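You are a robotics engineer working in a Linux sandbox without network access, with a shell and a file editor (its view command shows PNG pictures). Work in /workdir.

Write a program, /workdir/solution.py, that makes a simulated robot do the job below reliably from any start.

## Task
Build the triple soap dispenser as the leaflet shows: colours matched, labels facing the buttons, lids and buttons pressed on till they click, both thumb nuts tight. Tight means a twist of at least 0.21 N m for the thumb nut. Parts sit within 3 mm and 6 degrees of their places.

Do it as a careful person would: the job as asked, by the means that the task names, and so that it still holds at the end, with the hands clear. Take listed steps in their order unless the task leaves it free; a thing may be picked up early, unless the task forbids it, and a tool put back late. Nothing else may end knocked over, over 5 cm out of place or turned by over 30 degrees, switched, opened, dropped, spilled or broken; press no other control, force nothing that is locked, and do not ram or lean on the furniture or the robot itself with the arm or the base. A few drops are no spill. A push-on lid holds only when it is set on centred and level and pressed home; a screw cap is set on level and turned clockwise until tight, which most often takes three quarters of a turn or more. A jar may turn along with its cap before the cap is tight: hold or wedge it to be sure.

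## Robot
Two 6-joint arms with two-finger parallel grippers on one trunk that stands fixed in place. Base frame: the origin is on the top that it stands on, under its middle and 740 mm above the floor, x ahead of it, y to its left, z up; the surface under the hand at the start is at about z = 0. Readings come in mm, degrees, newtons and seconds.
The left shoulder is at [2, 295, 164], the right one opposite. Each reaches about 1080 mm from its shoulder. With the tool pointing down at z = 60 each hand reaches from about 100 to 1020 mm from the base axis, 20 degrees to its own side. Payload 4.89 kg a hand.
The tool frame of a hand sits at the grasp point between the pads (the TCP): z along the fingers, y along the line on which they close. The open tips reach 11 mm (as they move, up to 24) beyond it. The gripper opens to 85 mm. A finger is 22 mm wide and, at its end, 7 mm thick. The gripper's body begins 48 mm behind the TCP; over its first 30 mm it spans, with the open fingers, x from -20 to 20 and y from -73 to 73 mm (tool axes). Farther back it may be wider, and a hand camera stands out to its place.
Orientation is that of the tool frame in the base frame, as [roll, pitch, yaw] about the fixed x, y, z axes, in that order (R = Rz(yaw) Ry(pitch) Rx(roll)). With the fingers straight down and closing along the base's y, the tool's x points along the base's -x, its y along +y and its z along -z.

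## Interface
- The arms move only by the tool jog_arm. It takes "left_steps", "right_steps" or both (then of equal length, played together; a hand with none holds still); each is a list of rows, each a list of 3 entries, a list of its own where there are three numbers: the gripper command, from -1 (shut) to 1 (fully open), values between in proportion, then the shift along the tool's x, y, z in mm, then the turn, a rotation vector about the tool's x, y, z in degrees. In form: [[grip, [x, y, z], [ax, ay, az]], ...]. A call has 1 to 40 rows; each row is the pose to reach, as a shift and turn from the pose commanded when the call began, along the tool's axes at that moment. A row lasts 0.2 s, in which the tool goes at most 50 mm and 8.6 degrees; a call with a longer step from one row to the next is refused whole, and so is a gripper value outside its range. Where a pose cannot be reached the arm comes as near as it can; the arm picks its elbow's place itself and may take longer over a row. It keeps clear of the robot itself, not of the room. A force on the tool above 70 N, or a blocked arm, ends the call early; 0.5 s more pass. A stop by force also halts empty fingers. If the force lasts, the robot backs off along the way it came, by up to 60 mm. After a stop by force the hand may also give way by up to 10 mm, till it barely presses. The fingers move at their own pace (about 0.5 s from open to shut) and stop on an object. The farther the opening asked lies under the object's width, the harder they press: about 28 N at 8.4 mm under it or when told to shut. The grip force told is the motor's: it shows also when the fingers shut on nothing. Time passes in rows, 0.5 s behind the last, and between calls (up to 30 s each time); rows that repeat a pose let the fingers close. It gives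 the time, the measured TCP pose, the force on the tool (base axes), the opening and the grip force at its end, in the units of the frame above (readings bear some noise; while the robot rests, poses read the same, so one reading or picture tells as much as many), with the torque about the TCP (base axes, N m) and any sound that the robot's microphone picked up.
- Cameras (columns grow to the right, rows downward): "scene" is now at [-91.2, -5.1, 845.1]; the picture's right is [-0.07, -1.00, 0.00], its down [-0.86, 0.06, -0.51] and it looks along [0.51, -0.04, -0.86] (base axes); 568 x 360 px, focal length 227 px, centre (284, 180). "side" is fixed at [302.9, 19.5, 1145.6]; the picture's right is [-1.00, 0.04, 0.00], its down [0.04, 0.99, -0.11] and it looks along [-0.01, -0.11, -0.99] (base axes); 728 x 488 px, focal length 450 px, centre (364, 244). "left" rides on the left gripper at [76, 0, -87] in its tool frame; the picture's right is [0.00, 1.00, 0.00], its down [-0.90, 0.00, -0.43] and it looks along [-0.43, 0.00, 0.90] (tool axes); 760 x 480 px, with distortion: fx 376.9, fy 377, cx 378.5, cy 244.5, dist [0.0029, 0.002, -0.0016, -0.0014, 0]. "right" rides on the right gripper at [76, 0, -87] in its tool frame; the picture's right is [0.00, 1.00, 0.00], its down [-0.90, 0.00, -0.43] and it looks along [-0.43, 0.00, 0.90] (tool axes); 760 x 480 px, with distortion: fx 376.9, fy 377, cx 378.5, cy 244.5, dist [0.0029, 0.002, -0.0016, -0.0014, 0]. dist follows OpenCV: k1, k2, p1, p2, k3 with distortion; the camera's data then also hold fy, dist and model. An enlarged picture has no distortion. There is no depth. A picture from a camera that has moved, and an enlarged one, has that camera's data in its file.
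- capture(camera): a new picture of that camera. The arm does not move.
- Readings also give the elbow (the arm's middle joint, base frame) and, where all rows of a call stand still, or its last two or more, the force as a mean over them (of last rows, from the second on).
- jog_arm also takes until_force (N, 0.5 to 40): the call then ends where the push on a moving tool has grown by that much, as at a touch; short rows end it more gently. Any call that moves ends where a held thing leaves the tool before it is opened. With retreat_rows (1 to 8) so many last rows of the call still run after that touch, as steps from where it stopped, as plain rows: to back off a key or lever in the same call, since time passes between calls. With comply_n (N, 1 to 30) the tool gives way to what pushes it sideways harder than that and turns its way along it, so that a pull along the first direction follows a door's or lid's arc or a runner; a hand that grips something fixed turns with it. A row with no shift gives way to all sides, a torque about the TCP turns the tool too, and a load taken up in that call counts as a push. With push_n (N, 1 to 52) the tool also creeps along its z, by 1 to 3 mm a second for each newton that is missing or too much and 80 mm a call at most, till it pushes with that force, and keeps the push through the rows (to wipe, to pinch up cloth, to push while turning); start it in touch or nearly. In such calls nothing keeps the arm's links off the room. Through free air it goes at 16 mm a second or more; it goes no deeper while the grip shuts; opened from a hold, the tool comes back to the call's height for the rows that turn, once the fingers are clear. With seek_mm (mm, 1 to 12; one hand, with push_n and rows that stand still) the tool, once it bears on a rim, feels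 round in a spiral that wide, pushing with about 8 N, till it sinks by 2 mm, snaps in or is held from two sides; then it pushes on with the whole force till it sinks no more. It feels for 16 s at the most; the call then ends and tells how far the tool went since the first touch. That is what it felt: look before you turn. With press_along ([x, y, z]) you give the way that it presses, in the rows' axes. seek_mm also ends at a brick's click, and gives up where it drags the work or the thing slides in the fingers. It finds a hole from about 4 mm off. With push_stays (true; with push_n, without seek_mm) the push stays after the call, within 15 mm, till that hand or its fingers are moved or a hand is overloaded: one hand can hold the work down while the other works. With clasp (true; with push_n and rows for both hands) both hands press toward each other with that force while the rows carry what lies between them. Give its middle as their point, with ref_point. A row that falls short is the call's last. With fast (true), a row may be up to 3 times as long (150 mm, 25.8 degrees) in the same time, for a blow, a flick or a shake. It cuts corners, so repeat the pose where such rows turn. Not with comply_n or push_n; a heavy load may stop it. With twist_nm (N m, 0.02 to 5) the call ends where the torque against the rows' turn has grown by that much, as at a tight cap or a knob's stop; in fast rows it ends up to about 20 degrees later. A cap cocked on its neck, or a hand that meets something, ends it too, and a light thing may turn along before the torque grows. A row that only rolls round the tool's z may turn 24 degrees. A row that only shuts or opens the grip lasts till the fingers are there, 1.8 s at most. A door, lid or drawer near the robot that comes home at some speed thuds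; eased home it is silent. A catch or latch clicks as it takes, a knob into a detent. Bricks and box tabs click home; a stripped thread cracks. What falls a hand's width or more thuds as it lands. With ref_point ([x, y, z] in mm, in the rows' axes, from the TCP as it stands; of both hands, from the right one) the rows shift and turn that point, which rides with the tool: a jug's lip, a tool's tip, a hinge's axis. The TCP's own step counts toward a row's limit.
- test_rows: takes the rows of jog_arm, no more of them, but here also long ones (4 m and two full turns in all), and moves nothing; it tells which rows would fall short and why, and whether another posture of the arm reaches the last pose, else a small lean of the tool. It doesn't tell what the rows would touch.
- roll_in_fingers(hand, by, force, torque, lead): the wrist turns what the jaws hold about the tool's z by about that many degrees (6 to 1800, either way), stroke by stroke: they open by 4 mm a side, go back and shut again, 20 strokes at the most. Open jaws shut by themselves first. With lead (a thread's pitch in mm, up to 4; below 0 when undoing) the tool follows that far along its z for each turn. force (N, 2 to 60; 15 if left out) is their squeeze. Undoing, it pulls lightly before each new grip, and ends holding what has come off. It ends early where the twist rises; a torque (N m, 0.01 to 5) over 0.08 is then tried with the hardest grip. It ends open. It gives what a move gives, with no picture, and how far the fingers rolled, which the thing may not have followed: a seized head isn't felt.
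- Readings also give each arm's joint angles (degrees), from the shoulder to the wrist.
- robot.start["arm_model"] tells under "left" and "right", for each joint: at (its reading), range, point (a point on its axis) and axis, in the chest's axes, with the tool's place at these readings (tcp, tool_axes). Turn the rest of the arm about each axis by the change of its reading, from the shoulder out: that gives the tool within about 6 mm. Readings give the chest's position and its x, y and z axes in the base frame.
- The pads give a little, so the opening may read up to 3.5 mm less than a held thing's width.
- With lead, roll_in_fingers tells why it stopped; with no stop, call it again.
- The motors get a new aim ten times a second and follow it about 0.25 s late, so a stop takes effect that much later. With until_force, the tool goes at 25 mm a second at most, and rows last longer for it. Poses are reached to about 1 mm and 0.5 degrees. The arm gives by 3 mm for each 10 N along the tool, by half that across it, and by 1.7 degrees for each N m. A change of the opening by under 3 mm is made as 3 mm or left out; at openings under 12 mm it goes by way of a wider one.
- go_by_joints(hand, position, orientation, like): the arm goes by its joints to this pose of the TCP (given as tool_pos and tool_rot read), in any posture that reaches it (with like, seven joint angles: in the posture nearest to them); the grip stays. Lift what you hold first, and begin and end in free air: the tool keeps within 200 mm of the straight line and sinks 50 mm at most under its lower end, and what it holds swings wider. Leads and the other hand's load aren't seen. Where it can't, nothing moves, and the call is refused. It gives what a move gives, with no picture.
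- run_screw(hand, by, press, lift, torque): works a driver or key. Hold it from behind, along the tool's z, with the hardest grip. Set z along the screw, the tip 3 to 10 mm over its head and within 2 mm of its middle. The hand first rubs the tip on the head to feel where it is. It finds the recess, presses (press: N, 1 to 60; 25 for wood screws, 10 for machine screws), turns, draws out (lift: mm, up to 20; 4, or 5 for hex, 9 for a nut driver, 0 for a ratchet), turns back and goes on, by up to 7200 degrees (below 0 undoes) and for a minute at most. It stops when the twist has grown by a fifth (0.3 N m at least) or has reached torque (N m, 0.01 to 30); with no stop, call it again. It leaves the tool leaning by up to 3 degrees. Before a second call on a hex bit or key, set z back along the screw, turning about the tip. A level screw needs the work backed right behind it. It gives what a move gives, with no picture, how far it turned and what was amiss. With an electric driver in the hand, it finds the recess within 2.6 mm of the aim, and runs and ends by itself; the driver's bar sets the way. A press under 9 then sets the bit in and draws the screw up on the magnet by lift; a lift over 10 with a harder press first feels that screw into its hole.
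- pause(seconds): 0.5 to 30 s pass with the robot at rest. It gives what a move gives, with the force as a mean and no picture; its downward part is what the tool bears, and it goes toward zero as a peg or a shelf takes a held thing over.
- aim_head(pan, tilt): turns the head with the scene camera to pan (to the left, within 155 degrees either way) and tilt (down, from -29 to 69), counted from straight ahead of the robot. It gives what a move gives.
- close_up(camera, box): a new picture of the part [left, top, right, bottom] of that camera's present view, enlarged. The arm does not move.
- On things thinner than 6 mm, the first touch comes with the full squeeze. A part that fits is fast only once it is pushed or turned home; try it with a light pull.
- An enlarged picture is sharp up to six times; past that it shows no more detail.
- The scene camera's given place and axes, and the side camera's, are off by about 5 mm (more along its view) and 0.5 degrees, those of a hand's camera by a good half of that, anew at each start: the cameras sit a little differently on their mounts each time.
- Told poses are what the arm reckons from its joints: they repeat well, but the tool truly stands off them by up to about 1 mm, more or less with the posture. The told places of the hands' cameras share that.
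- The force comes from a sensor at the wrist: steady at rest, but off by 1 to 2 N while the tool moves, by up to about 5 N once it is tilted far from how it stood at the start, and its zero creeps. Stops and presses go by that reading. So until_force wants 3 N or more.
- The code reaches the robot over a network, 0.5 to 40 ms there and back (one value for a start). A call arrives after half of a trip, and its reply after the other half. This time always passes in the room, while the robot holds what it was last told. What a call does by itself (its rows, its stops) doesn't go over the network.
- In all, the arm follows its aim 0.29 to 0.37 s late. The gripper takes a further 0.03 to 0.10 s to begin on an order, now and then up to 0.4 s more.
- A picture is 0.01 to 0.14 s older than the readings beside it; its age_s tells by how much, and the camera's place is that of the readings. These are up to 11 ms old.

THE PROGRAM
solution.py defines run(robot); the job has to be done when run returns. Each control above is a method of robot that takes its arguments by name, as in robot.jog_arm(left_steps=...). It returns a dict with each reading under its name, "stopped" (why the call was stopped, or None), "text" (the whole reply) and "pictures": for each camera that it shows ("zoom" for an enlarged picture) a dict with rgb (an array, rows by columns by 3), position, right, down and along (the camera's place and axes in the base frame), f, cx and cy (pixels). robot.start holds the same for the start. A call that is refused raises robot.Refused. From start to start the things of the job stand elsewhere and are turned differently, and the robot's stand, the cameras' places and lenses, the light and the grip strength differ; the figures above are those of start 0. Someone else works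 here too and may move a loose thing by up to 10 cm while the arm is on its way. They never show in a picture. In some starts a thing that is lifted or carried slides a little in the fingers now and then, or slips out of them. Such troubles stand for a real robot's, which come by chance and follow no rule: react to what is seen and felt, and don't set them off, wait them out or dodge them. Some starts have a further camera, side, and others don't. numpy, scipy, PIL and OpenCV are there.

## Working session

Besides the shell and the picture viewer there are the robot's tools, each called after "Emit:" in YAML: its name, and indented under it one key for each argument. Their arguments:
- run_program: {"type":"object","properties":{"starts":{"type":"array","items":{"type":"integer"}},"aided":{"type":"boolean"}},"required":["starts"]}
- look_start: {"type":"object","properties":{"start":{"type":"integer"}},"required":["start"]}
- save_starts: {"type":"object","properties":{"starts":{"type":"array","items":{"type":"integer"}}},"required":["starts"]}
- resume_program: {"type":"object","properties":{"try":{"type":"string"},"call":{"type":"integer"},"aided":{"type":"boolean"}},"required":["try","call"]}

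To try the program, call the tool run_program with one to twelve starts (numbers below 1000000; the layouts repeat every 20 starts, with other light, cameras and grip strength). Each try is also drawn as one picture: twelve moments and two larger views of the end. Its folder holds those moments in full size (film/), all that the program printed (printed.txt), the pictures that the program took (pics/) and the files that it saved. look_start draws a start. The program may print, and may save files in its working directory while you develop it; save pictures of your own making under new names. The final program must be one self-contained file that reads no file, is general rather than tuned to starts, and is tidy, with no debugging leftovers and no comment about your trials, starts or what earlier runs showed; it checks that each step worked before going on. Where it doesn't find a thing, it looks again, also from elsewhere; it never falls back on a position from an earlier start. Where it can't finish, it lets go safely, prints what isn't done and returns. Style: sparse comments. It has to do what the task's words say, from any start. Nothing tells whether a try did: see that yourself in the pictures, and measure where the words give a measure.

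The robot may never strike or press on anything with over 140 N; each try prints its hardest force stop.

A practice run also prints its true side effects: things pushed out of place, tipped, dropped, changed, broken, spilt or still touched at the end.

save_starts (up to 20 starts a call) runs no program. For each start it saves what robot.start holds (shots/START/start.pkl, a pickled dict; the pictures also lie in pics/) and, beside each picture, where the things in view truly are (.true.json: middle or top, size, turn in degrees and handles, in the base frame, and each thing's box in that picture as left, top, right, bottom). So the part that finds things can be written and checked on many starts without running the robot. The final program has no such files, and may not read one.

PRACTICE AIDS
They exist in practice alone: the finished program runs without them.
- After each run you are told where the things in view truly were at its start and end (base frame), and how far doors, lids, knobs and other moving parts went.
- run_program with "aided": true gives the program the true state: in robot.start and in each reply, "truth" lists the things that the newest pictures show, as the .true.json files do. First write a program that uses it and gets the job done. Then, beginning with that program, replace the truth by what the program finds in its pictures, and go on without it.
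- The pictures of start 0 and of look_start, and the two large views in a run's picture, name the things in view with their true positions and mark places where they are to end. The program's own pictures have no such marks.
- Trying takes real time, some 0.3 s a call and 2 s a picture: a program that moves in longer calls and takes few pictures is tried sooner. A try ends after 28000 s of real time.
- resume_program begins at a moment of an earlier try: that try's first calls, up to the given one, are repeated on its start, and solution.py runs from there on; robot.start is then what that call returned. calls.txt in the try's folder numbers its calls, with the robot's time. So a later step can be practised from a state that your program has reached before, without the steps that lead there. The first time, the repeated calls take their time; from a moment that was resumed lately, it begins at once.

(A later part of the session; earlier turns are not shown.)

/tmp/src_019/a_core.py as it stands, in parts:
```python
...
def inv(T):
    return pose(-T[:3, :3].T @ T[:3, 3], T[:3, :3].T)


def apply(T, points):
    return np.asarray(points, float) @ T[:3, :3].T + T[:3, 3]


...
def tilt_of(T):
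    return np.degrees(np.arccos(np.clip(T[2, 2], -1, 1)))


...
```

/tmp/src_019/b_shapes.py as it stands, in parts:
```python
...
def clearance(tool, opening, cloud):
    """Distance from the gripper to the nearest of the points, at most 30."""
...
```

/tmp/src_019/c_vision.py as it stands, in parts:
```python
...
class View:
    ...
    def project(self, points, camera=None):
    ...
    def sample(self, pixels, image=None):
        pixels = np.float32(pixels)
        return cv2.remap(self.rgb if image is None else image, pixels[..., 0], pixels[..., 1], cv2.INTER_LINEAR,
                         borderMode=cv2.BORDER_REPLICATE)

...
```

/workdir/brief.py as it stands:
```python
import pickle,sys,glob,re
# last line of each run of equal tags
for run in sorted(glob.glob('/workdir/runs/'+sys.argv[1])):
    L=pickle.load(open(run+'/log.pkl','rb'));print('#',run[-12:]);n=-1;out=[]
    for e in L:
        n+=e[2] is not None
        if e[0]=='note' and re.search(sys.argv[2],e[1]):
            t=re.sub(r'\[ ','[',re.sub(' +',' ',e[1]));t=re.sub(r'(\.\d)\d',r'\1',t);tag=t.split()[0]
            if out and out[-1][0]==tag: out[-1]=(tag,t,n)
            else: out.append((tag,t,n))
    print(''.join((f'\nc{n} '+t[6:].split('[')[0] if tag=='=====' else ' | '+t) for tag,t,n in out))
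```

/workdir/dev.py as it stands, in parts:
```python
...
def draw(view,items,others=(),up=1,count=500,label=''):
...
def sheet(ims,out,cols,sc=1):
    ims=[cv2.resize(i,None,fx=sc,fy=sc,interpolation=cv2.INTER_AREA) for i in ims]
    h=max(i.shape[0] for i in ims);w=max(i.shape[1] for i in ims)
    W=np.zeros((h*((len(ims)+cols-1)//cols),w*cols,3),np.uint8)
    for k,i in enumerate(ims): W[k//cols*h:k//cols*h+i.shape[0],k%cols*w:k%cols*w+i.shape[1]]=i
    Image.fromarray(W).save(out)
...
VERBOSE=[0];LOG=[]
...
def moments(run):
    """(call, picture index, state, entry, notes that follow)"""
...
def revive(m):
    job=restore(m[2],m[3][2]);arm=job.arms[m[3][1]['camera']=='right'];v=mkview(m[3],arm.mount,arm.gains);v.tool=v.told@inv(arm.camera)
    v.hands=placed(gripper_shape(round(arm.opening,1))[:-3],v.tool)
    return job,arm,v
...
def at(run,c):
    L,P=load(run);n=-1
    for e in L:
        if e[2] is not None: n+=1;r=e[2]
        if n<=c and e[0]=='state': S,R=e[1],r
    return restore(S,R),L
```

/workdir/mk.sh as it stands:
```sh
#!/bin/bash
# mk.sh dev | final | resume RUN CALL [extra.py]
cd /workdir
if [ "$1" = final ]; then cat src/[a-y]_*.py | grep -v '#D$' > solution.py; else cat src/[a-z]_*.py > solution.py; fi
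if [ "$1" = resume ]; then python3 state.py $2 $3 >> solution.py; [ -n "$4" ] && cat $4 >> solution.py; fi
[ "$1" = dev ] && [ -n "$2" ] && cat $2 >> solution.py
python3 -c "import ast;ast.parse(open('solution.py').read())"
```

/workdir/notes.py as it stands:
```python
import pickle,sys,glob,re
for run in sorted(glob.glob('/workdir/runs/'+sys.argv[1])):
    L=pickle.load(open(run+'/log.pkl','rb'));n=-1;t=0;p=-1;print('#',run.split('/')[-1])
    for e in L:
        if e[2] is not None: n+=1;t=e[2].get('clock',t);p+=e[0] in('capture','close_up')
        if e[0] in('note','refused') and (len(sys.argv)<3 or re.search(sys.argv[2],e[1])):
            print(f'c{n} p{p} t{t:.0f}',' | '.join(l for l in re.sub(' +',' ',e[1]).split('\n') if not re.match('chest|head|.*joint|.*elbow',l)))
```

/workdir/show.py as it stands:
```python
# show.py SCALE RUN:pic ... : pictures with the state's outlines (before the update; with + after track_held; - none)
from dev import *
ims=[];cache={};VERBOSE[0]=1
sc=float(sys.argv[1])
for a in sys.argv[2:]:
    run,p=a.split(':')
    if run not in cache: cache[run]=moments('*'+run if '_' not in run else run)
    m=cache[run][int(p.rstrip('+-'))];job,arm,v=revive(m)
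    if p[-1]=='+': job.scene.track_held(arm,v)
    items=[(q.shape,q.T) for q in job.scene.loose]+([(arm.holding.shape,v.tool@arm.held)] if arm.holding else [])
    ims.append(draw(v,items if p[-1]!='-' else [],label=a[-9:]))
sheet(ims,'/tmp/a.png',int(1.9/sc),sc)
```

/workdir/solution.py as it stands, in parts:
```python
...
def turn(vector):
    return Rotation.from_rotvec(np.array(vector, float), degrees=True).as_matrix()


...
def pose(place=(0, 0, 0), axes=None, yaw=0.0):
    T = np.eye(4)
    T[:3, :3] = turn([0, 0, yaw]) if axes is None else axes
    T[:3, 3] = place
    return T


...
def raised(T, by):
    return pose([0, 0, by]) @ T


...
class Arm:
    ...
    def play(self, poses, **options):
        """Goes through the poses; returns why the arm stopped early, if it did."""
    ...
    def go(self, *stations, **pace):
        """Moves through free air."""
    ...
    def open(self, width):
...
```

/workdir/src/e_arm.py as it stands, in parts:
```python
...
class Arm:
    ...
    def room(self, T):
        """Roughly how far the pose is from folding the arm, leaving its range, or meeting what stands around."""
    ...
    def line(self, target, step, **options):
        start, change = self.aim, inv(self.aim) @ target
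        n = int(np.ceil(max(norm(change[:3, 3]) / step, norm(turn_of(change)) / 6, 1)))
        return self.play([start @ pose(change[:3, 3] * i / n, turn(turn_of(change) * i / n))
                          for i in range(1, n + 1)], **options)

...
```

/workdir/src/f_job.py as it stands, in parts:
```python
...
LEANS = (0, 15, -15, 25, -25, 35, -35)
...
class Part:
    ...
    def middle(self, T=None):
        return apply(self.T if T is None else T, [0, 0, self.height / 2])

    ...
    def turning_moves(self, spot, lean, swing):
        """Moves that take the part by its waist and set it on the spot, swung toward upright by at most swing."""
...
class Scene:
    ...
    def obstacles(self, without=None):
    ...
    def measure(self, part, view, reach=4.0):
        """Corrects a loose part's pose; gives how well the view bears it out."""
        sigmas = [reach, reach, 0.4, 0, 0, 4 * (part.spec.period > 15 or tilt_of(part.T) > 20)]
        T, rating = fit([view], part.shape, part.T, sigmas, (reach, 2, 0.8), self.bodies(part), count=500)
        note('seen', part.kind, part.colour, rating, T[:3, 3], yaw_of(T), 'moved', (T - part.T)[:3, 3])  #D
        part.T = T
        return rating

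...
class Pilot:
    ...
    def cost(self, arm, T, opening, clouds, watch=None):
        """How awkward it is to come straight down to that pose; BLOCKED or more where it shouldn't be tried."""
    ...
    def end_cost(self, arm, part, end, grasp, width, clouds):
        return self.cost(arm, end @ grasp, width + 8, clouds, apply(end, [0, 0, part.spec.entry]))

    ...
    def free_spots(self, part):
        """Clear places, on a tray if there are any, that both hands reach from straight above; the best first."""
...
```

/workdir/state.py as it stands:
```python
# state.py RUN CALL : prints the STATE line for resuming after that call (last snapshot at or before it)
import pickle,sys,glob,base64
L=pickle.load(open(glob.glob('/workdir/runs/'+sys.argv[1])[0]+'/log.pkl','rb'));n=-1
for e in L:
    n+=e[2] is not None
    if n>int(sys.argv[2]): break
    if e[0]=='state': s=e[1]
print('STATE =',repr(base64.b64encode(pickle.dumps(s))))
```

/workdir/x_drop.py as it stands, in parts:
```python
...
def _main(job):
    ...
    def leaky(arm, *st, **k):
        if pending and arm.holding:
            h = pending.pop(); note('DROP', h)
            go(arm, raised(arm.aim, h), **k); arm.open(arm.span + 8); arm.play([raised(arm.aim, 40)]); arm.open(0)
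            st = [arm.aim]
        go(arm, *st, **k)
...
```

Emit:
run_program:
  starts: [116,117,118]
  aided: true

```text
start 116: the program ran to its end; ended at 846 s after 579 calls; force stops 0; side effects: none; picture: runs/020_start116/film.png
truly, at the start (base frame, mm): dispenser frame middle [360.0, 11.0, 97.0], turned 136.0 degrees; dispenser nozzle middle [368.0, 392.0, 26.0], turned -94.0 degrees; rubber valve middle [283.0, 397.0, 20.0], turned -94.0 degrees; soap tank middle [462.0, 299.0, 40.0], turned -94.0 degrees; dispenser nozzle middle [362.0, 306.0, 26.0], turned -94.0 degrees; rubber valve middle [278.0, 312.0, 20.0], turned -94.0 degrees; soap tank middle [457.0, 213.0, 40.0], turned -94.0 degrees; dispenser nozzle middle [357.0, 220.0, 26.0], turned -94.0 degrees; rubber valve middle [272.0, 226.0, 20.0], turned -94.0 degrees; soap tank middle [468.0, 385.0, 40.0], turned -94.0 degrees; lock bar middle [478.0, -279.0, 17.0], turned -83.0 degrees; tank lid middle [415.0, -374.0, 16.0], turned -83.0 degrees; push button middle [338.0, -383.0, 17.0], turned -83.0 degrees; tank lid middle [393.0, -203.0, 16.0], turned -83.0 degrees; push button middle [327.0, -298.0, 17.0], turned -83.0 degrees; tank lid middle [404.0, -288.0, 16.0], turned -83.0 degrees
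truly, at the end (base frame, mm): dispenser frame middle [360.0, 10.0, 97.0], turned 136.0 degrees; dispenser nozzle middle [368.0, 392.0, 26.0], turned -88.0 degrees; rubber valve middle [283.0, 397.0, 20.0], turned -94.0 degrees; soap tank middle [410.0, -39.0, 114.0], turned 134.0 degrees; dispenser nozzle middle [363.0, 306.0, 26.0], turned -94.0 degrees; rubber valve middle [411.0, -38.0, 92.0], turned -93.0 degrees; soap tank middle [457.0, 213.0, 40.0], turned -94.0 degrees; dispenser nozzle middle [410.0, -39.0, 72.0], turned -79.0 degrees; rubber valve middle [272.0, 226.0, 20.0], turned -94.0 degrees; soap tank middle [468.0, 385.0, 40.0], turned -94.0 degrees; lock bar middle [360.0, 9.0, 173.0], turned -44.0 degrees; tank lid middle [410.0, -39.0, 156.0], turned -136.0 degrees; push button middle [443.0, -5.0, 91.0], turned 136.0 degrees; tank lid middle [393.0, -203.0, 16.0], turned -83.0 degrees; push button middle [327.0, -298.0, 17.0], turned -83.0 degrees; tank lid middle [404.0, -288.0, 16.0], turned -83.0 degrees
nozzle 1 ['ok']; valve 1 ['ok']; tank 1 ['ok']; lid 1 ['ok']; button 1 ['ok']; bar 1 ['ok']; nut 1 ['ok']; real 805 cpu 109

start 117: the program ran to its end; ended at 950 s after 638 calls; force stops 0; side effects: none; picture: runs/020_start117/film.png
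truly, at the start (base frame, mm): dispenser frame middle [295.0, -21.0, 97.0], turned -85.0 degrees; dispenser nozzle middle [291.0, 388.0, 26.0], turned -90.0 degrees; rubber valve middle [206.0, 389.0, 20.0], turned -90.0 degrees; soap tank middle [391.0, 302.0, 40.0], turned -90.0 degrees; dispenser nozzle middle [291.0, 302.0, 26.0], turned -90.0 degrees; rubber valve middle [206.0, 303.0, 20.0], turned -90.0 degrees; soap tank middle [390.0, 216.0, 40.0], turned -90.0 degrees; dispenser nozzle middle [290.0, 216.0, 26.0], turned -90.0 degrees; rubber valve middle [205.0, 217.0, 20.0], turned -90.0 degrees; soap tank middle [391.0, 388.0, 40.0], turned -90.0 degrees; lock bar middle [434.0, -332.0, 17.0], turned -87.0 degrees; tank lid middle [364.0, -422.0, 16.0], turned -87.0 degrees; push button middle [287.0, -427.0, 17.0], turned -87.0 degrees; tank lid middle [354.0, -250.0, 16.0], turned -87.0 degrees; push button middle [282.0, -341.0, 17.0], turned -87.0 degrees; tank lid middle [359.0, -336.0, 16.0], turned -87.0 degrees
truly, at the end (base frame, mm): dispenser frame middle [295.0, -20.0, 97.0], turned -85.0 degrees; dispenser nozzle middle [291.0, 388.0, 26.0], turned -96.0 degrees; rubber valve middle [207.0, 389.0, 20.0], turned -81.0 degrees; soap tank middle [289.0, 49.0, 114.0], turned -85.0 degrees; dispenser nozzle middle [291.0, 302.0, 26.0], turned -90.0 degrees; rubber valve middle [290.0, 49.0, 91.0], turned -54.0 degrees; soap tank middle [390.0, 216.0, 40.0], turned -90.0 degrees; dispenser nozzle middle [289.0, 49.0, 72.0], turned -115.0 degrees; rubber valve middle [206.0, 217.0, 20.0], turned -90.0 degrees; soap tank middle [391.0, 388.0, 40.0], turned -90.0 degrees; lock bar middle [295.0, -20.0, 173.0], turned 95.0 degrees; tank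 lid middle [289.0, 49.0, 156.0], turned 5.0 degrees; push button middle [242.0, 45.0, 91.0], turned 95.0 degrees; tank lid middle [354.0, -250.0, 16.0], turned -87.0 degrees; push button middle [282.0, -341.0, 17.0], turned -87.0 degrees; tank lid middle [359.0, -336.0, 16.0], turned -87.0 degrees
nozzle 1 ['ok']; valve 1 ['ok']; tank 1 ['ok']; lid 2 ['ok']; button 1 ['ok']; bar 1 ['ok']; nut 2 ['ok']; real 920 cpu 125

start 118: the program ran to its end; ended at 874 s after 605 calls; force stops 0; side effects: none; picture: runs/020_start118/film.png
truly, at the start (base frame, mm): dispenser frame middle [315.0, -46.0, 97.0], turned 48.0 degrees; dispenser nozzle middle [326.0, 351.0, 26.0], turned -90.0 degrees; rubber valve middle [241.0, 351.0, 20.0], turned -90.0 degrees; soap tank middle [426.0, 265.0, 40.0], turned -90.0 degrees; dispenser nozzle middle [326.0, 265.0, 26.0], turned -90.0 degrees; rubber valve middle [241.0, 265.0, 20.0], turned -90.0 degrees; soap tank middle [426.0, 179.0, 40.0], turned -90.0 degrees; dispenser nozzle middle [326.0, 179.0, 26.0], turned -90.0 degrees; rubber valve middle [241.0, 179.0, 20.0], turned -90.0 degrees; soap tank middle [426.0, 351.0, 40.0], turned -90.0 degrees; lock bar middle [440.0, -348.0, 17.0], turned -88.0 degrees; tank lid middle [369.0, -437.0, 16.0], turned -88.0 degrees; push button middle [292.0, -440.0, 17.0], turned -88.0 degrees; tank lid middle [362.0, -265.0, 16.0], turned -88.0 degrees; push button middle [288.0, -354.0, 17.0], turned -88.0 degrees; tank lid middle [365.0, -351.0, 16.0], turned -88.0 degrees
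truly, at the end (base frame, mm): dispenser frame middle [315.0, -46.0, 97.0], turned 48.0 degrees; dispenser nozzle middle [268.0, -97.0, 72.0], turned -103.0 degrees; rubber valve middle [268.0, -98.0, 93.0], turned -73.0 degrees; soap tank middle [268.0, -98.0, 114.0], turned 48.0 degrees; dispenser nozzle middle [326.0, 265.0, 26.0], turned -90.0 degrees; rubber valve middle [241.0, 265.0, 20.0], turned -83.0 degrees; soap tank middle [426.0, 179.0, 40.0], turned -90.0 degrees; dispenser nozzle middle [325.0, 179.0, 26.0], turned -89.0 degrees; rubber valve middle [241.0, 179.0, 20.0], turned -90.0 degrees; soap tank middle [426.0, 351.0, 40.0], turned -90.0 degrees; lock bar middle [314.0, -45.0, 173.0], turned 48.0 degrees; tank lid middle [268.0, -98.0, 156.0], turned -42.0 degrees; push button middle [303.0, -129.0, 91.0], turned -132.0 degrees; tank lid middle [362.0, -265.0, 16.0], turned -88.0 degrees; push button middle [288.0, -354.0, 17.0], turned -88.0 degrees; tank lid middle [365.0, -351.0, 16.0], turned -88.0 degrees
nozzle 1 ['ok']; valve 1 ['ok']; tank 1 ['ok']; lid 1 ['ok']; button 1 ['ok']; bar 1 ['ok']; nut 2 ['ok']; real 854 cpu 121
```

```bash
cd /workdir && python3 - <<'E'
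s=open('x_drop.py').read()
s=s.replace('''go(arm, raised(arm.aim, h), **k); arm.open(arm.span + 8); arm.play([raised(arm.aim, 40)]); arm.open(0)
            st = [arm.aim]''','''top = raised(arm.aim, 100); go(arm, raised(arm.aim, 60), **k)
            for p in job.scene.loose: p.skip = p.kind == arm.holding.kind
            tilt = rng.uniform(35, 60) * (0.15 if arm.holding.kind == 'bar' else 1)
            T = max((pose([rng.uniform(-10, 25), -arm.sign * 30, h - 30]) @ arm.aim @ pose(axes=turn([0, s * tilt, 0])) for s in (1, -0.8)), key=arm.room)
            go(arm, T); arm.open(arm.span + 25); go(arm, top); arm.open(0)
            st = [arm.aim]''')
open('x_drop.py','w').write(s)
E
cat > mkdrop.sh <<'E'
./mk.sh dev x_drop.py; sed -i 's/parts = \[part for part in self.scene.loose if /parts = [part for part in self.scene.loose if not getattr(part, "skip", 0) and /' solution.py
E
sh mkdrop.sh; grep -c '"skip"' solution.py; python3 brief.py '020*' '^twist|^offset' | cut -c1-400
```

```text
1
# 020_start116
 | offset 0.7 [-0.4 0.1 1.2] | twist 0.3 
# 020_start117
 | offset 0.7 [0.0 0.1 0.5] | twist 0.4 
# 020_start118
 | offset 0.7 [-0.5 -0.1 -0.4] | twist 0.3 
```

Emit:
run_program:
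  starts: [119,120,122]
  aided: true

```text
start 119: the program ran to its end; ended at 1501 s after 672 calls; force stops 0; side effects: none; picture: runs/021_start119/film.png
truly, at the start (base frame, mm): dispenser frame middle [338.0, -70.0, 97.0], turned -161.0 degrees; dispenser nozzle middle [359.0, 291.0, 26.0], turned -97.0 degrees; rubber valve middle [275.0, 301.0, 20.0], turned -97.0 degrees; soap tank middle [448.0, 193.0, 40.0], turned -97.0 degrees; dispenser nozzle middle [349.0, 206.0, 26.0], turned -97.0 degrees; rubber valve middle [264.0, 216.0, 20.0], turned -97.0 degrees; soap tank middle [437.0, 108.0, 40.0], turned -97.0 degrees; dispenser nozzle middle [338.0, 120.0, 26.0], turned -97.0 degrees; rubber valve middle [254.0, 131.0, 20.0], turned -97.0 degrees; soap tank middle [459.0, 279.0, 40.0], turned -97.0 degrees; lock bar middle [488.0, -328.0, 17.0], turned -87.0 degrees; tank lid middle [417.0, -417.0, 16.0], turned -87.0 degrees; push button middle [340.0, -421.0, 17.0], turned -87.0 degrees; tank lid middle [409.0, -245.0, 16.0], turned -87.0 degrees; push button middle [336.0, -335.0, 17.0], turned -87.0 degrees; tank lid middle [413.0, -331.0, 16.0], turned -87.0 degrees
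truly, at the end (base frame, mm): dispenser frame middle [338.0, -70.0, 97.0], turned -161.0 degrees; dispenser nozzle middle [359.0, 291.0, 26.0], turned -97.0 degrees; rubber valve middle [275.0, 301.0, 20.0], turned -97.0 degrees; soap tank middle [405.0, -47.0, 114.0], turned -161.0 degrees; dispenser nozzle middle [349.0, 206.0, 26.0], turned -97.0 degrees; rubber valve middle [264.0, 216.0, 20.0], turned -97.0 degrees; soap tank middle [438.0, 105.0, 40.0], turned -99.0 degrees; dispenser nozzle middle [337.0, 88.0, 17.0], turned -112.0 degrees; rubber valve middle [224.0, 125.0, 11.0], turned -132.0 degrees; soap tank middle [459.0, 279.0, 40.0], turned -97.0 degrees; lock bar middle [339.0, -70.0, 173.0], turned 20.0 degrees; tank lid middle [344.0, -395.0, 18.0], turned -92.0 degrees; push button middle [340.0, -429.0, 17.0], turned -91.0 degrees; tank lid middle [409.0, -245.0, 16.0], turned -87.0 degrees; push button middle [336.0, -335.0, 17.0], turned -88.0 degrees; tank lid middle [413.0, -331.0, 16.0], turned -87.0 degrees
nozzle 3 ['it lies where no hand can take it']; valve 3 ['it lies where no hand can take it']; tank 3 ['ok']; lid 1 ['it is nowhere to be seen']; button 1 ['it is nowhere to be seen']; bar 3 ['ok']; nut 4 ['it lies where no hand can take it']; real 1903 cpu 573

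start 120: the program ran to its end; ended at 1672 s after 711 calls; force stops 0; side effects: none; picture: runs/021_start120/film.png
truly, at the start (base frame, mm): dispenser frame middle [364.0, -59.0, 97.0], turned 92.0 degrees; dispenser nozzle middle [368.0, 310.0, 26.0], turned -88.0 degrees; rubber valve middle [283.0, 307.0, 20.0], turned -88.0 degrees; soap tank middle [470.0, 227.0, 40.0], turned -88.0 degrees; dispenser nozzle middle [370.0, 224.0, 26.0], turned -88.0 degrees; rubber valve middle [285.0, 221.0, 20.0], turned -88.0 degrees; soap tank middle [473.0, 141.0, 40.0], turned -88.0 degrees; dispenser nozzle middle [373.0, 138.0, 26.0], turned -88.0 degrees; rubber valve middle [288.0, 135.0, 20.0], turned -88.0 degrees; soap tank middle [468.0, 313.0, 40.0], turned -88.0 degrees; lock bar middle [485.0, -388.0, 17.0], turned -90.0 degrees; tank lid middle [409.0, -473.0, 16.0], turned -90.0 degrees; push button middle [332.0, -473.0, 17.0], turned -90.0 degrees; tank lid middle [410.0, -301.0, 16.0], turned -90.0 degrees; push button middle [333.0, -387.0, 17.0], turned -90.0 degrees; tank lid middle [410.0, -387.0, 16.0], turned -90.0 degrees
truly, at the end (base frame, mm): dispenser frame middle [364.0, -59.0, 97.0], turned 92.0 degrees; dispenser nozzle middle [368.0, 310.0, 26.0], turned -88.0 degrees; rubber valve middle [283.0, 307.0, 20.0], turned -88.0 degrees; soap tank middle [484.0, 211.0, 46.0], turned -88.0 degrees; dispenser nozzle middle [370.0, 224.0, 26.0], turned -88.0 degrees; rubber valve middle [285.0, 221.0, 20.0], turned -88.0 degrees; soap tank middle [473.0, 141.0, 40.0], turned -88.0 degrees; dispenser nozzle middle [429.0, 116.0, 17.0], turned 20.0 degrees; rubber valve middle [348.0, 100.0, 11.0], turned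 -90.0 degrees; soap tank middle [468.0, 313.0, 40.0], turned -88.0 degrees; lock bar middle [363.0, -60.0, 173.0], turned 92.0 degrees; tank lid middle [300.0, 164.0, 16.0], turned 180.0 degrees; push button middle [424.0, -433.0, 11.0], turned -62.0 degrees; tank lid middle [410.0, -301.0, 16.0], turned -90.0 degrees; push button middle [333.0, -387.0, 17.0], turned -90.0 degrees; tank lid middle [410.0, -385.0, 16.0], turned -87.0 degrees
nozzle 3 ['it lies where no hand can take it']; valve 3 ['it lies where no hand can take it']; tank 1 ['it is nowhere to be seen']; lid 4 ['it is not where it was']; button 3 ['it lies where no hand can take it']; bar 1 ['ok']; nut 3 ['it is nowhere to be seen']; real 2035 cpu 635

start 122: the program ran to its end; ended at 1924 s after 955 calls; force stops 0; side effects: none; picture: runs/021_start122/film.png
truly, at the start (base frame, mm): dispenser frame middle [334.0, 3.0, 97.0], turned 103.0 degrees; dispenser nozzle middle [358.0, 387.0, 26.0], turned -89.0 degrees; rubber valve middle [273.0, 385.0, 20.0], turned -89.0 degrees; soap tank middle [460.0, 303.0, 40.0], turned -89.0 degrees; dispenser nozzle middle [360.0, 301.0, 26.0], turned -89.0 degrees; rubber valve middle [275.0, 299.0, 20.0], turned -89.0 degrees; soap tank middle [461.0, 217.0, 40.0], turned -89.0 degrees; dispenser nozzle middle [361.0, 215.0, 26.0], turned -89.0 degrees; rubber valve middle [276.0, 214.0, 20.0], turned -89.0 degrees; soap tank middle [458.0, 389.0, 40.0], turned -89.0 degrees; lock bar middle [461.0, -317.0, 17.0], turned -93.0 degrees; tank lid middle [381.0, -399.0, 16.0], turned -93.0 degrees; push button middle [304.0, -395.0, 17.0], turned -93.0 degrees; tank lid middle [390.0, -227.0, 16.0], turned -93.0 degrees;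 push button middle [309.0, -309.0, 17.0], turned -93.0 degrees; tank lid middle [386.0, -313.0, 16.0], turned -93.0 degrees
truly, at the end (base frame, mm): dispenser frame middle [334.0, 3.0, 97.0], turned 103.0 degrees; dispenser nozzle middle [354.0, 331.0, 17.0], turned -42.0 degrees; rubber valve middle [351.0, -66.0, 25.0], turned 68.0 degrees; soap tank middle [450.0, 286.0, 47.0], turned -88.0 degrees; dispenser nozzle middle [360.0, 301.0, 26.0], turned -89.0 degrees; rubber valve middle [275.0, 299.0, 20.0], turned -89.0 degrees; soap tank middle [461.0, 216.0, 40.0], turned -89.0 degrees; dispenser nozzle middle [361.0, 215.0, 26.0], turned -89.0 degrees; rubber valve middle [276.0, 214.0, 20.0], turned -89.0 degrees; soap tank middle [458.0, 389.0, 40.0], turned -89.0 degrees; lock bar middle [334.0, 2.0, 173.0], turned -76.0 degrees; tank lid middle [350.0, -66.0, 90.0], turned 104.0 degrees; push button middle [445.0, 59.0, 13.0], turned -120.0 degrees; tank lid middle [390.0, -227.0, 16.0], turned -93.0 degrees; push button middle [309.0, -309.0, 17.0], turned -93.0 degrees; tank lid middle [386.0, -313.0, 16.0], turned -93.0 degrees
nozzle 3 ['it lies where no hand can take it']; valve 4 ['it is nowhere to be seen']; tank 1 ['it is nowhere to be seen']; lid 2 ['it is nowhere to be seen']; button 5 ['it does not go in']; bar 1 ['ok']; nut 1 ['it is nowhere to be seen']; real 2097 cpu 372
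```

```bash
cd /workdir && python3 notes.py '021*' '^lies|^plan|TROUBLE|DROP|^move|^grip' | awk '{k=$4 $5 $6; if(k!=p||$1=="#")print; p=k}' | grep -v 'slipped' | awk '/DROP/{n=0;buf="";print $1,$2,"DROP";next} /^#/{print;next} {if(n++<7){$3="";print}}' | cut -c1-100 | grep -v '^c[0-9]* p[0-9]*  grip [0-9.]* \[ *-\?0\.' 
```

```text
# 021_start119
c20 p7  plan left 0.00 54.77 1.33 90.36 to tilt 0.00 [404.35 -46.62 50.15]
c29 p9 DROP
c60 p16  lies 0.83 t73 h160 z17; 0.82 t73 h160 z17; 0.82 t73 h160 z17; 0.78 t73 h160 z17; 0.77 t73 h
c60 p16  TROUBLE it lies where no hand can take it
c67 p16  plan left 15.00 2.59 -2.14 91.30 to tilt 0.00 [404.35 -46.62 76.15]
c76 p18 DROP
c109 p24  lies 0.86 t93 h139 z11; 0.82 t93 h140 z11; 0.37 t93 h-40 z11; 0.35 t83 h-42 z11;
c109 p24  TROUBLE it lies where no hand can take it
c123 p25  plan left 0.00 9.34 -95.97 17.54 to tilt 0.00 [404.35 -46.62 78.15]
c132 p27 DROP
c163 p33  lies 0.72 t90 h-106 z30; 0.71 t90 h74 z30; 0.70 t90 h74 z30; 0.67 t90 h-106 z29; 0.65 t90 
c164 p33  plan left 0.00 10.14 90.55 33.25 to tilt 90.00 [466. 195. 30.]
c182 p37  move tank [-0.53 -0.22 -0.21]
c202 p41  lies 0.81 t90 h-90 z30; 0.78 t90 h90 z30; 0.75 t90 h-90 z30; 0.72 t90 h90 z30; 0.25 t0 h0 
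c203 p41  plan left 35.00 35.71 -126.34 16.96 to tilt 0.00 [445. 195. 4.]
c284 p58 DROP
c367 p77  TROUBLE it is nowhere to be seen
c371 p77  plan right 0.00 23.35 -30.70 41.29 to tilt 0.00 [388.67 -2.7 78.13]
c377 p79  TROUBLE it is not where it was
c454 p97  plan right 0.00 11.49 81.66 78.18 to tilt 0.00 [338.18 -70.3 169.28]
c464 p99 DROP
c490 p104  lies 0.89 t0 h0 z18; 0.89 t0 h0 z18; 0.85 t1 h-7 z18; 0.85 t1 h-7 z18; 0.74 t5 h-174 z17;
c491 p104  plan right 0.00 26.53 86.69 17.05 to tilt 0.00 [338.18 -70.3 169.28]
c499 p106  TROUBLE the fingers met something
c514 p109  lies 0.88 t0 h0 z18; 0.88 t0 h0 z18; 0.84 t2 h-7 z18; 0.84 t2 h-7 z18; 0.79 t92 h2 z10; 0
c515 p109  plan right 0.00 21.07 86.68 17.05 to tilt 0.00 [445. 195. 4.]
c534 p113  move bar [-0.32 -0.43 14.37]
c604 p122 DROP
c627 p126  lies 0.74 t180 h-1 z8; 0.67 t178 h-26 z8; 0.65 t3 h-141 z3; 0.65 t2 h-155 z3; 0.59 t0 h0 
c628 p126  plan right 55.00 34.94 -14.76 19.79 to tilt 80.00 [437.1 195. 17.52]
c646 p130  move nut [0.01 0.74 0.92]
c666 p134  lies 0.64 t90 h-2 z19; 0.63 t90 h-2 z19; 0.61 t89 h-1 z18; 0.60 t89 h-1 z18; 0.59 t89 h-2
c666 p134  TROUBLE it lies where no hand can take it
# 021_start120
c18 p5  plan left 0.00 54.59 5.69 92.72 to tilt 0.00 [ 366.29 -129.85 50.43]
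c27 p7 DROP
c58 p14  lies 0.85 t73 h67 z18; 0.84 t74 h67 z18; 0.84 t74 h67 z18; 0.56 t73 h75 z17; 0.45 t73 h-108
c58 p14  TROUBLE it lies where no hand can take it
c65 p14  plan left 15.00 3.51 -11.14 92.52 to tilt 0.00 [ 366.29 -129.85 76.43]
c74 p16 DROP
c104 p22  lies 0.87 t93 h-1 z11; 0.82 t93 h-1 z12; 0.41 t93 h178 z11; 0.39 t85 h176 z11; 0.30 t6 h-7
c104 p22  TROUBLE it lies where no hand can take it
c115 p23  plan left 0.00 8.97 -99.70 17.03 to tilt 0.00 [ 366.29 -129.85 78.43]
c124 p25 DROP
c204 p44  lies 0.18 t90 h-94 z30; 0.18 t180 h1 z40; 0.18 t92 h91 z33; 0.18 t92 h91 z33; 0.18 t90 h86
c238 p53  lies 0.19 t90 h-94 z30; 0.18 t180 h-0 z40; 0.18 t90 h86 z30; 0.18 t90 h86 z30; 0.16 t177 h
c243 p54  TROUBLE it is nowhere to be seen
c245 p54  plan right 0.00 5.46 -30.41 23.30 to tilt 0.00 [ 365.58 -128.09 143.77]
c254 p56 DROP
c285 p62  lies 0.79 t145 h148 z18; 0.73 t145 h148 z18; 0.67 t146 h148 z18; 0.37 t27 h-32 z24; 0.36 t
c286 p62  plan right 0.00 17.35 2.11 38.16 to tilt 145.00 [316.88 165. 28.25]
c305 p66  move lid [ 0.29 -0.27 -1.03]
c326 p70  lies 0.93 t145 h180 z19; 0.79 t145 h178 z19; 0.79 t145 h178 z19; 0.57 t35 h-2 z25; 0.57 t3
c328 p70  plan right 45.00 26.28 62.92 16.65 to tilt 45.00 [318.49 165. 19.27]
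c335 p72  TROUBLE it is not where it was
c420 p90 DROP
c451 p96  lies 0.74 t90 h28 z11; 0.71 t91 h28 z10; 0.65 t90 h-152 z11; 0.62 t88 h-152 z11; 0.36 t15 
c451 p96  TROUBLE it lies where no hand can take it
c458 p96  plan right 0.00 10.03 76.28 66.23 to tilt 0.00 [363.54 -58.12 168.77]
c467 p98 DROP
c498 p104  lies 0.83 t0 h0 z17; 0.82 t0 h0 z17; 0.82 t0 h0 z17; 0.79 t1 h-172 z17; 0.79 t1 h-171 z17
c499 p104  plan right 0.00 11.47 80.01 77.66 to tilt 0.00 [363.54 -58.12 168.77]
c529 p111  plan right 15.00 0.33 -1.41 30.53 to tilt 0.00 [310. 165. 4.]
c538 p113 DROP
c565 p119  lies 0.73 t0 h0 z12; 0.69 t2 h-83 z12; 0.63 t175 h135 z17; 0.54 t180 h-0 z12; 0.34 t90 h-
c566 p119  plan right 15.00 11.35 -4.61 23.54 to tilt 0.00 [310. 165. 4.]
c585 p123  move nut [ 0.77 0.64 23.87]
c590 p123  plan left 0.00 9.83 6.61 77.75 to tilt 0.00 [ 366.81 -170.46 176.56]
c597 p126  TROUBLE it is not where it was
c620 p132  lies 0.26 t90 h-2 z19; 0.25 t90 h178 z19; 0.22 t0 h0 z12; 0.22 t92 h-3 z16; 0.21 t0 h0 z1
# 021_start122
c29 p9 DROP
c86 p22  lies 0.84 t73 h5 z18; 0.83 t73 h5 z18; 0.78 t73 h5 z18; 0.78 t73 h5 z18; 0.36 t180 h0 z25; 
c86 p22  TROUBLE it lies where no hand can take it
c93 p22  plan left 15.00 3.76 10.17 31.01 to tilt 0.00 [349.64 -65.33 76.03]
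c102 p24 DROP
c132 p30  lies 0.83 t77 h-179 z16; 0.83 t77 h-179 z16; 0.46 t93 h-178 z11; 0.43 t93 h179 z11; 0.38 t
c133 p30  plan left 15.00 23.40 -164.44 34.22 to tilt 77.00 [323.08 247.45 10.89]
c153 p34  move valve [ 0.62 0.6 -2.11]
c168 p37  lies 0.91 t93 h-120 z11; 0.85 t94 h-120 z12; 0.84 t92 h-120 z12; 0.50 t77 h-129 z14; 0.40 
c170 p37  plan right 35.00 50.13 -1.01 31.07 to tilt 0.00 [310. 255. 4.]
c295 p64 DROP
c364 p81  lies 0.18 t175 h40 z42; 0.17 t180 h91 z40; 0.17 t6 h131 z40; 0.17 t95 h95 z34; 0.16 t85 h-
c392 p88  TROUBLE it is nowhere to be seen
c395 p88  plan right 0.00 5.15 -17.90 23.30 to tilt 0.00 [349.75 -65.11 144.18]
c404 p90 DROP
c434 p96  lies 0.79 t0 h0 z16; 0.74 t0 h-130 z16; 0.68 t179 h54 z9; 0.67 t179 h54 z9; 0.67 t180 h48 
c435 p96  plan right 0.00 4.69 36.52 47.96 to tilt 0.00 [349.75 -65.11 144.18]
c466 p102  TROUBLE it does not sit in its place
c547 p121  TROUBLE it is nowhere to be seen
c567 p125  lies 0.79 t90 h-177 z11; 0.75 t90 h2 z11; 0.75 t92 h-178 z11; 0.69 t85 h2 z11; 0.34 t180 
c568 p125  plan right 15.00 25.42 -23.83 31.34 to tilt 90.00 [ 271.25 -199.17 11. ]
c578 p127 DROP
c606 p132  lies 0.74 t0 h0 z16; 0.67 t180 h100 z17; 0.66 t0 h125 z19; 0.63 t178 h-172 z17; 0.41 t90 
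c607 p132  plan right 15.00 25.15 155.37 27.16 to tilt 0.00 [395.03 -54.4 77.99]
c620 p135  TROUBLE the hand has no room to put it there
c633 p136  move button [ 0.56 -1.05 0.02]
c637 p136  plan left 0.00 32.69 31.38 26.78 to tilt 0.00 [395.03 -54.4 77.99]
c783 p155 DROP
c809 p160  lies 0.85 t0 h0 z17; 0.85 t0 h0 z17; 0.85 t0 h0 z17; 0.81 t1 h-14 z17; 0.81 t1 h-14 z17; 
c810 p160  plan right 0.00 16.78 -84.20 17.31 to tilt 0.00 [334.04 3.19 169. ]
c853 p167  plan right 15.00 6.99 -36.03 35.26 to tilt 0.00 [ 265. -210. 4.]
c862 p169 DROP
c953 p196  TROUBLE it is nowhere to be seen
```

```bash
cd /workdir && cat > t1.py <<'E'
from dev import *
import collections
for run,c in (('119',62),('119',111),('119',668),('120',60),('120',106),('120',453),('122',88)):
    job,L=at('021_start'+run,c);sc,pi=job.scene,job.pilot
    part=[p for p in sc.loose if tilt_of(p.T)>20 and p.sure][-1];cl=sc.obstacles(part);spots=pi.free_spots(part)
    print(run,part.kind,part.middle(),[s[:2] for s in spots],sc.holders)
    for arm in job.arms:
        o=[]
        for lean in LEANS+(45,-45,55):
            ms=part.turning_moves(spots[0],lean,0)
            g=[(min(clearance(raised(part.T@m.grasp,z),m.width+14,np.concatenate(cl)) for z in (0,20,50)),min(arm.room(raised(part.T@m.grasp,z)) for z in (0,230))) for m in ms]
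            o.append(f'{lean}:'+'/'.join(f'{a:.0f},{b:.0f}' for a,b in g))
        print('  ',arm.side[0],' '.join(o))
E
python3 t1.py; python3 show.py 0.45 021_start119:16 021_start119:24 021_start119:134 021_start119:79 021_start120:14 021_start120:44 021_start120:72 021_start120:96 021_start122:22 021_start122:81 021_start122:132 021_start119:106
```

```text
119 nozzle [337.09  87.72  17.17] [array([250.,  30.]), array([310., 165.]), array([310., 255.])] [array([338.27, 120.41,   4.1 ])]
   l 0:-4,39/-4,22 15:-4,73/-4,6 -15:-4,6/-4,14 25:-4,72/-4,-12 -25:-4,-12/-4,8 35:-4,28/-4,-26 -35:-4,-26/-4,2 45:-7,-13/-4,-28 -45:-4,-28/-7,-13 55:-17,-51/-4,-12
   r 0:-4,82/-4,82 15:-4,79/-4,79 -15:-4,79/-4,66 25:-4,70/-4,75 -25:-4,69/-4,47 35:-4,28/-4,68 -35:-4,43/-4,28 45:-7,-13/-4,50 -45:-4,17/-7,-13 55:-17,-51/-4,27
119 valve [223.7  125.51  11.03] [array([250.,  30.]), array([310., 165.]), array([310., 255.])] [array([338.27, 120.41,   4.1 ])]
   l 0:-3,-31/-3,-31 15:-3,13/-3,-69 -15:-3,-69/-3,-18 25:-1,44/-3,-89 -25:-3,-89/-1,-20 35:1,64/-3,-103 -35:-3,-103/1,-21 45:3,47/-3,-109 -45:-3,-109/3,-23 55:-6,24/-2,-101
   r 0:-3,62/-3,62 15:-3,67/-3,57 -15:-3,57/-3,67 25:-1,70/-3,53 -25:-3,53/-1,64 35:1,64/-3,49 -35:-3,39/1,39 45:3,47/-3,45 -45:-3,13/3,13 55:-6,24/-2,24
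119 valve [223.7  125.51  11.03] [array([250.,  15.]), array([310., 165.]), array([310., 255.])] [array([338.27, 120.41,   4.1 ])]
   l 0:-3,-31/-3,-31 15:-3,13/-3,-69 -15:-3,-69/-3,-18 25:-1,44/-3,-89 -25:-3,-89/-1,-20 35:1,64/-3,-103 -35:-3,-103/1,-21 45:3,47/-3,-109 -45:-3,-109/3,-23 55:-27,24/-2,-101
   r 0:-3,62/-3,62 15:-3,67/-3,57 -15:-3,57/-3,67 25:-1,70/-3,53 -25:-3,53/-1,64 35:1,64/-3,49 -35:-3,39/1,39 45:3,47/-3,45 -45:-3,13/3,13 55:-27,24/-2,24
120 nozzle [429.55 115.48  17.7 ] [array([325., 180.]), array([475.,  30.]), array([415., 180.])] [array([374.04, 136.76,   4.08])]
   l 0:-9,39/-9,39 15:-5,46/-13,30 -15:-13,30/-5,46 25:-4,50/-7,24 -25:-7,24/-13,50 35:-13,52/-8,17 -35:-17,17/-18,44 45:-14,51/-14,11 -45:-18,11/-18,17 55:-26,28/-17,-11
   r 0:-9,39/-9,39 15:-5,46/-13,30 -15:-13,30/-5,46 25:-4,50/-7,24 -25:-7,24/-13,50 35:-13,52/-8,6 -35:-17,6/-18,44 45:-14,51/-14,-28 -45:-18,-28/-18,17 55:-26,23/-17,-58
120 valve [348.57  98.81  11.23] [array([310., 165.]), array([475.,   0.]), array([415., 180.])] [array([374.04, 136.76,   4.08])]
   l 0:-14,46/-14,46 15:-14,18/-14,73 -15:-14,58/-14,18 25:-14,3/-14,64 -25:-14,37/-14,3 35:-14,-6/-14,17 -35:-14,17/-14,-6 45:-8,-4/-14,-29 -45:-14,-29/-8,-4 55:-1,19/-16,-71
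   r 0:-14,75/-14,75 15:-14,74/-14,74 -15:-14,58/-14,74 25:-14,70/-14,59 -25:-14,37/-14,64 35:-14,64/-14,17 -35:-14,17/-14,40 45:-8,47/-14,-29 -45:-14,-29/-8,14 55:-1,24/-16,-71
120 button [ 423.61 -433.06   10.57] [array([475.,   0.]), array([310., 165.]), array([460., 225.])] [array([374.04, 136.76,   4.08])]
   l 0:-4,-84/-4,-84 15:-4,-89/-4,-79 -15:-4,-79/-4,-89 25:-4,-92/-4,-76 -25:-4,-76/-4,-92 35:-4,-95/-4,-73 -35:-4,-73/-4,-95 45:-4,-98/-4,-101 -45:-4,-101/-4,-98 55:-3,-102/-4,-133
   r 0:-4,45/-4,45 15:-4,40/-4,57 -15:-4,57/-4,40 25:-4,17/-4,68 -25:-4,62/-4,17 35:-4,-21/-4,62 -35:-4,38/-4,-21 45:-4,-52/-4,45 -45:-4,12/-4,-52 55:-3,-71/-4,22
122 nozzle [353.39 330.76  17.69] [array([445.,  90.]), array([310., 255.]), array([400., 255.])] [array([358.35, 387.02,   4.14])]
   l 0:-4,-14/-4,77 15:-4,-10/-4,80 -15:-4,-17/-4,3 25:-4,-47/-4,75 -25:-4,-19/-4,-47 35:-4,-95/-5,69 -35:-6,-20/-4,-95 45:-4,-265/-9,51 -45:-9,-22/-4,-265 55:-3,-194/-17,28
   r 0:-4,21/-4,21 15:-4,40/-4,-14 -15:-4,-14/-4,40 25:-4,37/-4,-37 -25:-4,-37/-4,37 35:-4,35/-5,-59 -35:-6,-59/-4,35 45:-4,32/-9,-90 -45:-9,-90/-4,17 55:-3,28/-17,-130
```

View /tmp/a.png

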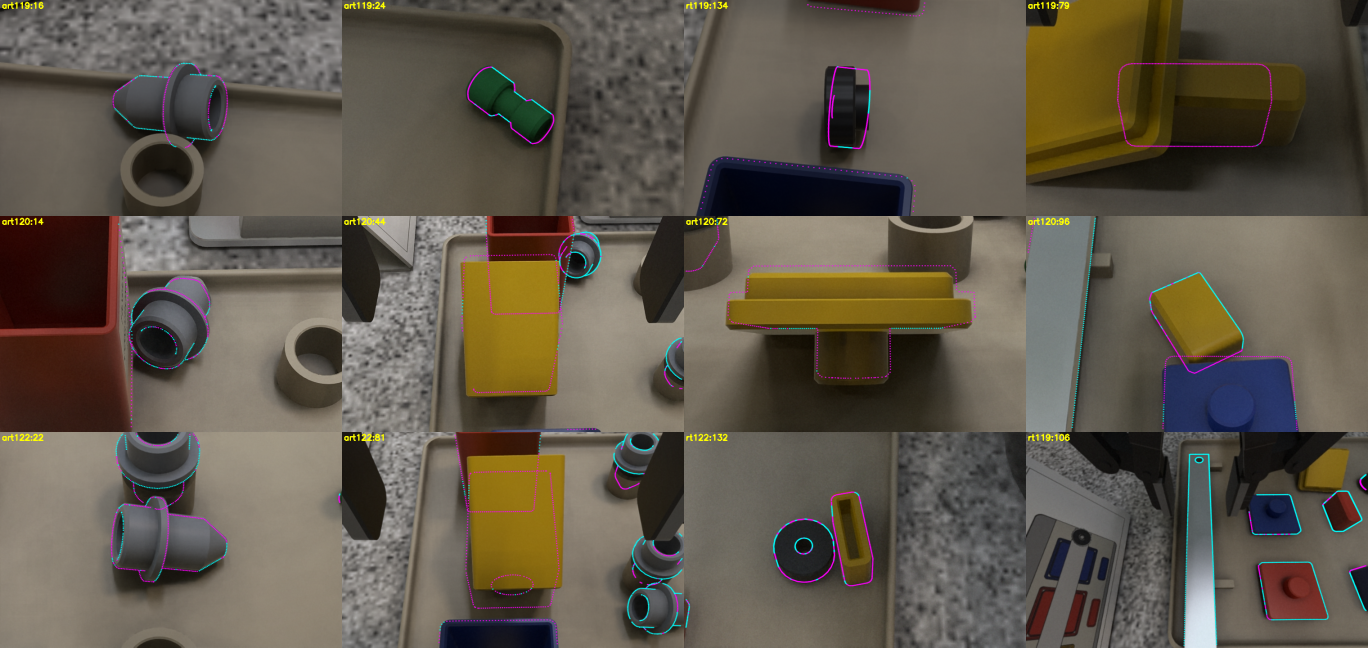

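```bash
cd /workdir && cat > t1.py <<'E'
from dev import *
VERBOSE[0]=1
ims=[]
def rect(v,T,z,h=(26,16),s=9):
    x,y=np.meshgrid(np.arange(-h[0],h[0],1/s),np.arange(-h[1],h[1],1/s));im=np.uint8(np.clip(v.sample(v.project(apply(T,np.stack([x,y,0*x+z],-1))))*1.5,0,255))
    for k in range(-25,26,5): cv2.line(im,(int((k+h[0])*s),0),(int((k+h[0])*s),10),(255,255,255));cv2.line(im,(0,int((k+h[1])*s)),(10,int((k+h[1])*s)),(255,255,255))
    return im
ms=moments('021_start122')
job,arm,v=revive(ms[134]);p=[p for p in job.scene.loose if p.kind=='button' and p.colour=='yellow'][0];job.scene.measure(p,v);ims.append(rect(v,p.T,25))
ms=moments('021_start119')
job,_,_=revive(ms[42]);p=[p for p in job.scene.loose if p.kind=='tank' and p.colour=='yellow'][0]
vs=[revive(ms[k])[2] for k in (38,39,40,41)];v=min(vs,key=lambda v:apply(inv(p.T),v.eye)[2]);ims.append(rect(v,p.T,3.5,(28,28),5));ims.append(cv2.resize(draw(v,[(p.shape,p.T)]),None,fx=.6,fy=.6))
ms=moments('021_start120')
job,arm,v=revive(ms[72]);p=[p for p in job.scene.loose if p.kind=='lid' and p.colour=='yellow'][0];job.scene.measure(p,v);ims.append(cv2.resize(draw(v,[(p.shape,p.T)]),None,fx=.6,fy=.6))
for r in ('122','119'):
    im=np.array(Image.open(sorted(glob.glob(f'runs/021_start{r}/film/*'))[-1]).convert('RGB'));h,w=im.shape[:2];ims.append(cv2.resize(im[int(.2*h):int(.9*h),int(.15*w):int(.85*w)],(456,288)))
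sheet(ims,'/tmp/a.png',3)
job,L=at('021_start119',668);sc,pi=job.scene,job.pilot
part=[p for p in sc.loose if tilt_of(p.T)>20 and p.kind=='nut'][-1];cl=sc.obstacles(part);spots=pi.free_spots(part);print(part.T,spots)
for lean in (0,35,-35,45,-45,55):
    print(lean,[(round(min(pi.cost(a,part.T@m.grasp,m.width+14,cl),9999)),round(min(min(pi.end_cost(a,part,e,m.grasp,m.width,cl) for e in m.ends),9999))) for m in part.turning_moves(spots[0],lean,100) for a in job.arms])
E
python3 t1.py
```

```text
seen button yellow 0.87 [ 219.42 -356.78    4.04] 100.37 moved [-1.3  -0.14  0.05]
seen lid yellow 0.43 [314.38 163.46  28.55] 0.23 moved [-2.95 -0.01 -0.06]
[[ -0.    -0.03   1.   439.49]
 [  0.    -1.    -0.03 195.86]
 [  1.     0.     0.    18.7 ]
 [  0.     0.     0.     1.  ]] [array([445., 195.,   4.]), array([310., 255.,   4.]), array([310., 165.,   4.])]
0 []
35 [(9999, 9999), (9999, 9999)]
-35 [(9999, 9999), (9999, 9999)]
45 [(9999, 1066), (9999, 1067)]
-45 [(9999, 49), (9999, 48)]
55 [(9999, 1043), (9999, 1044)]
```

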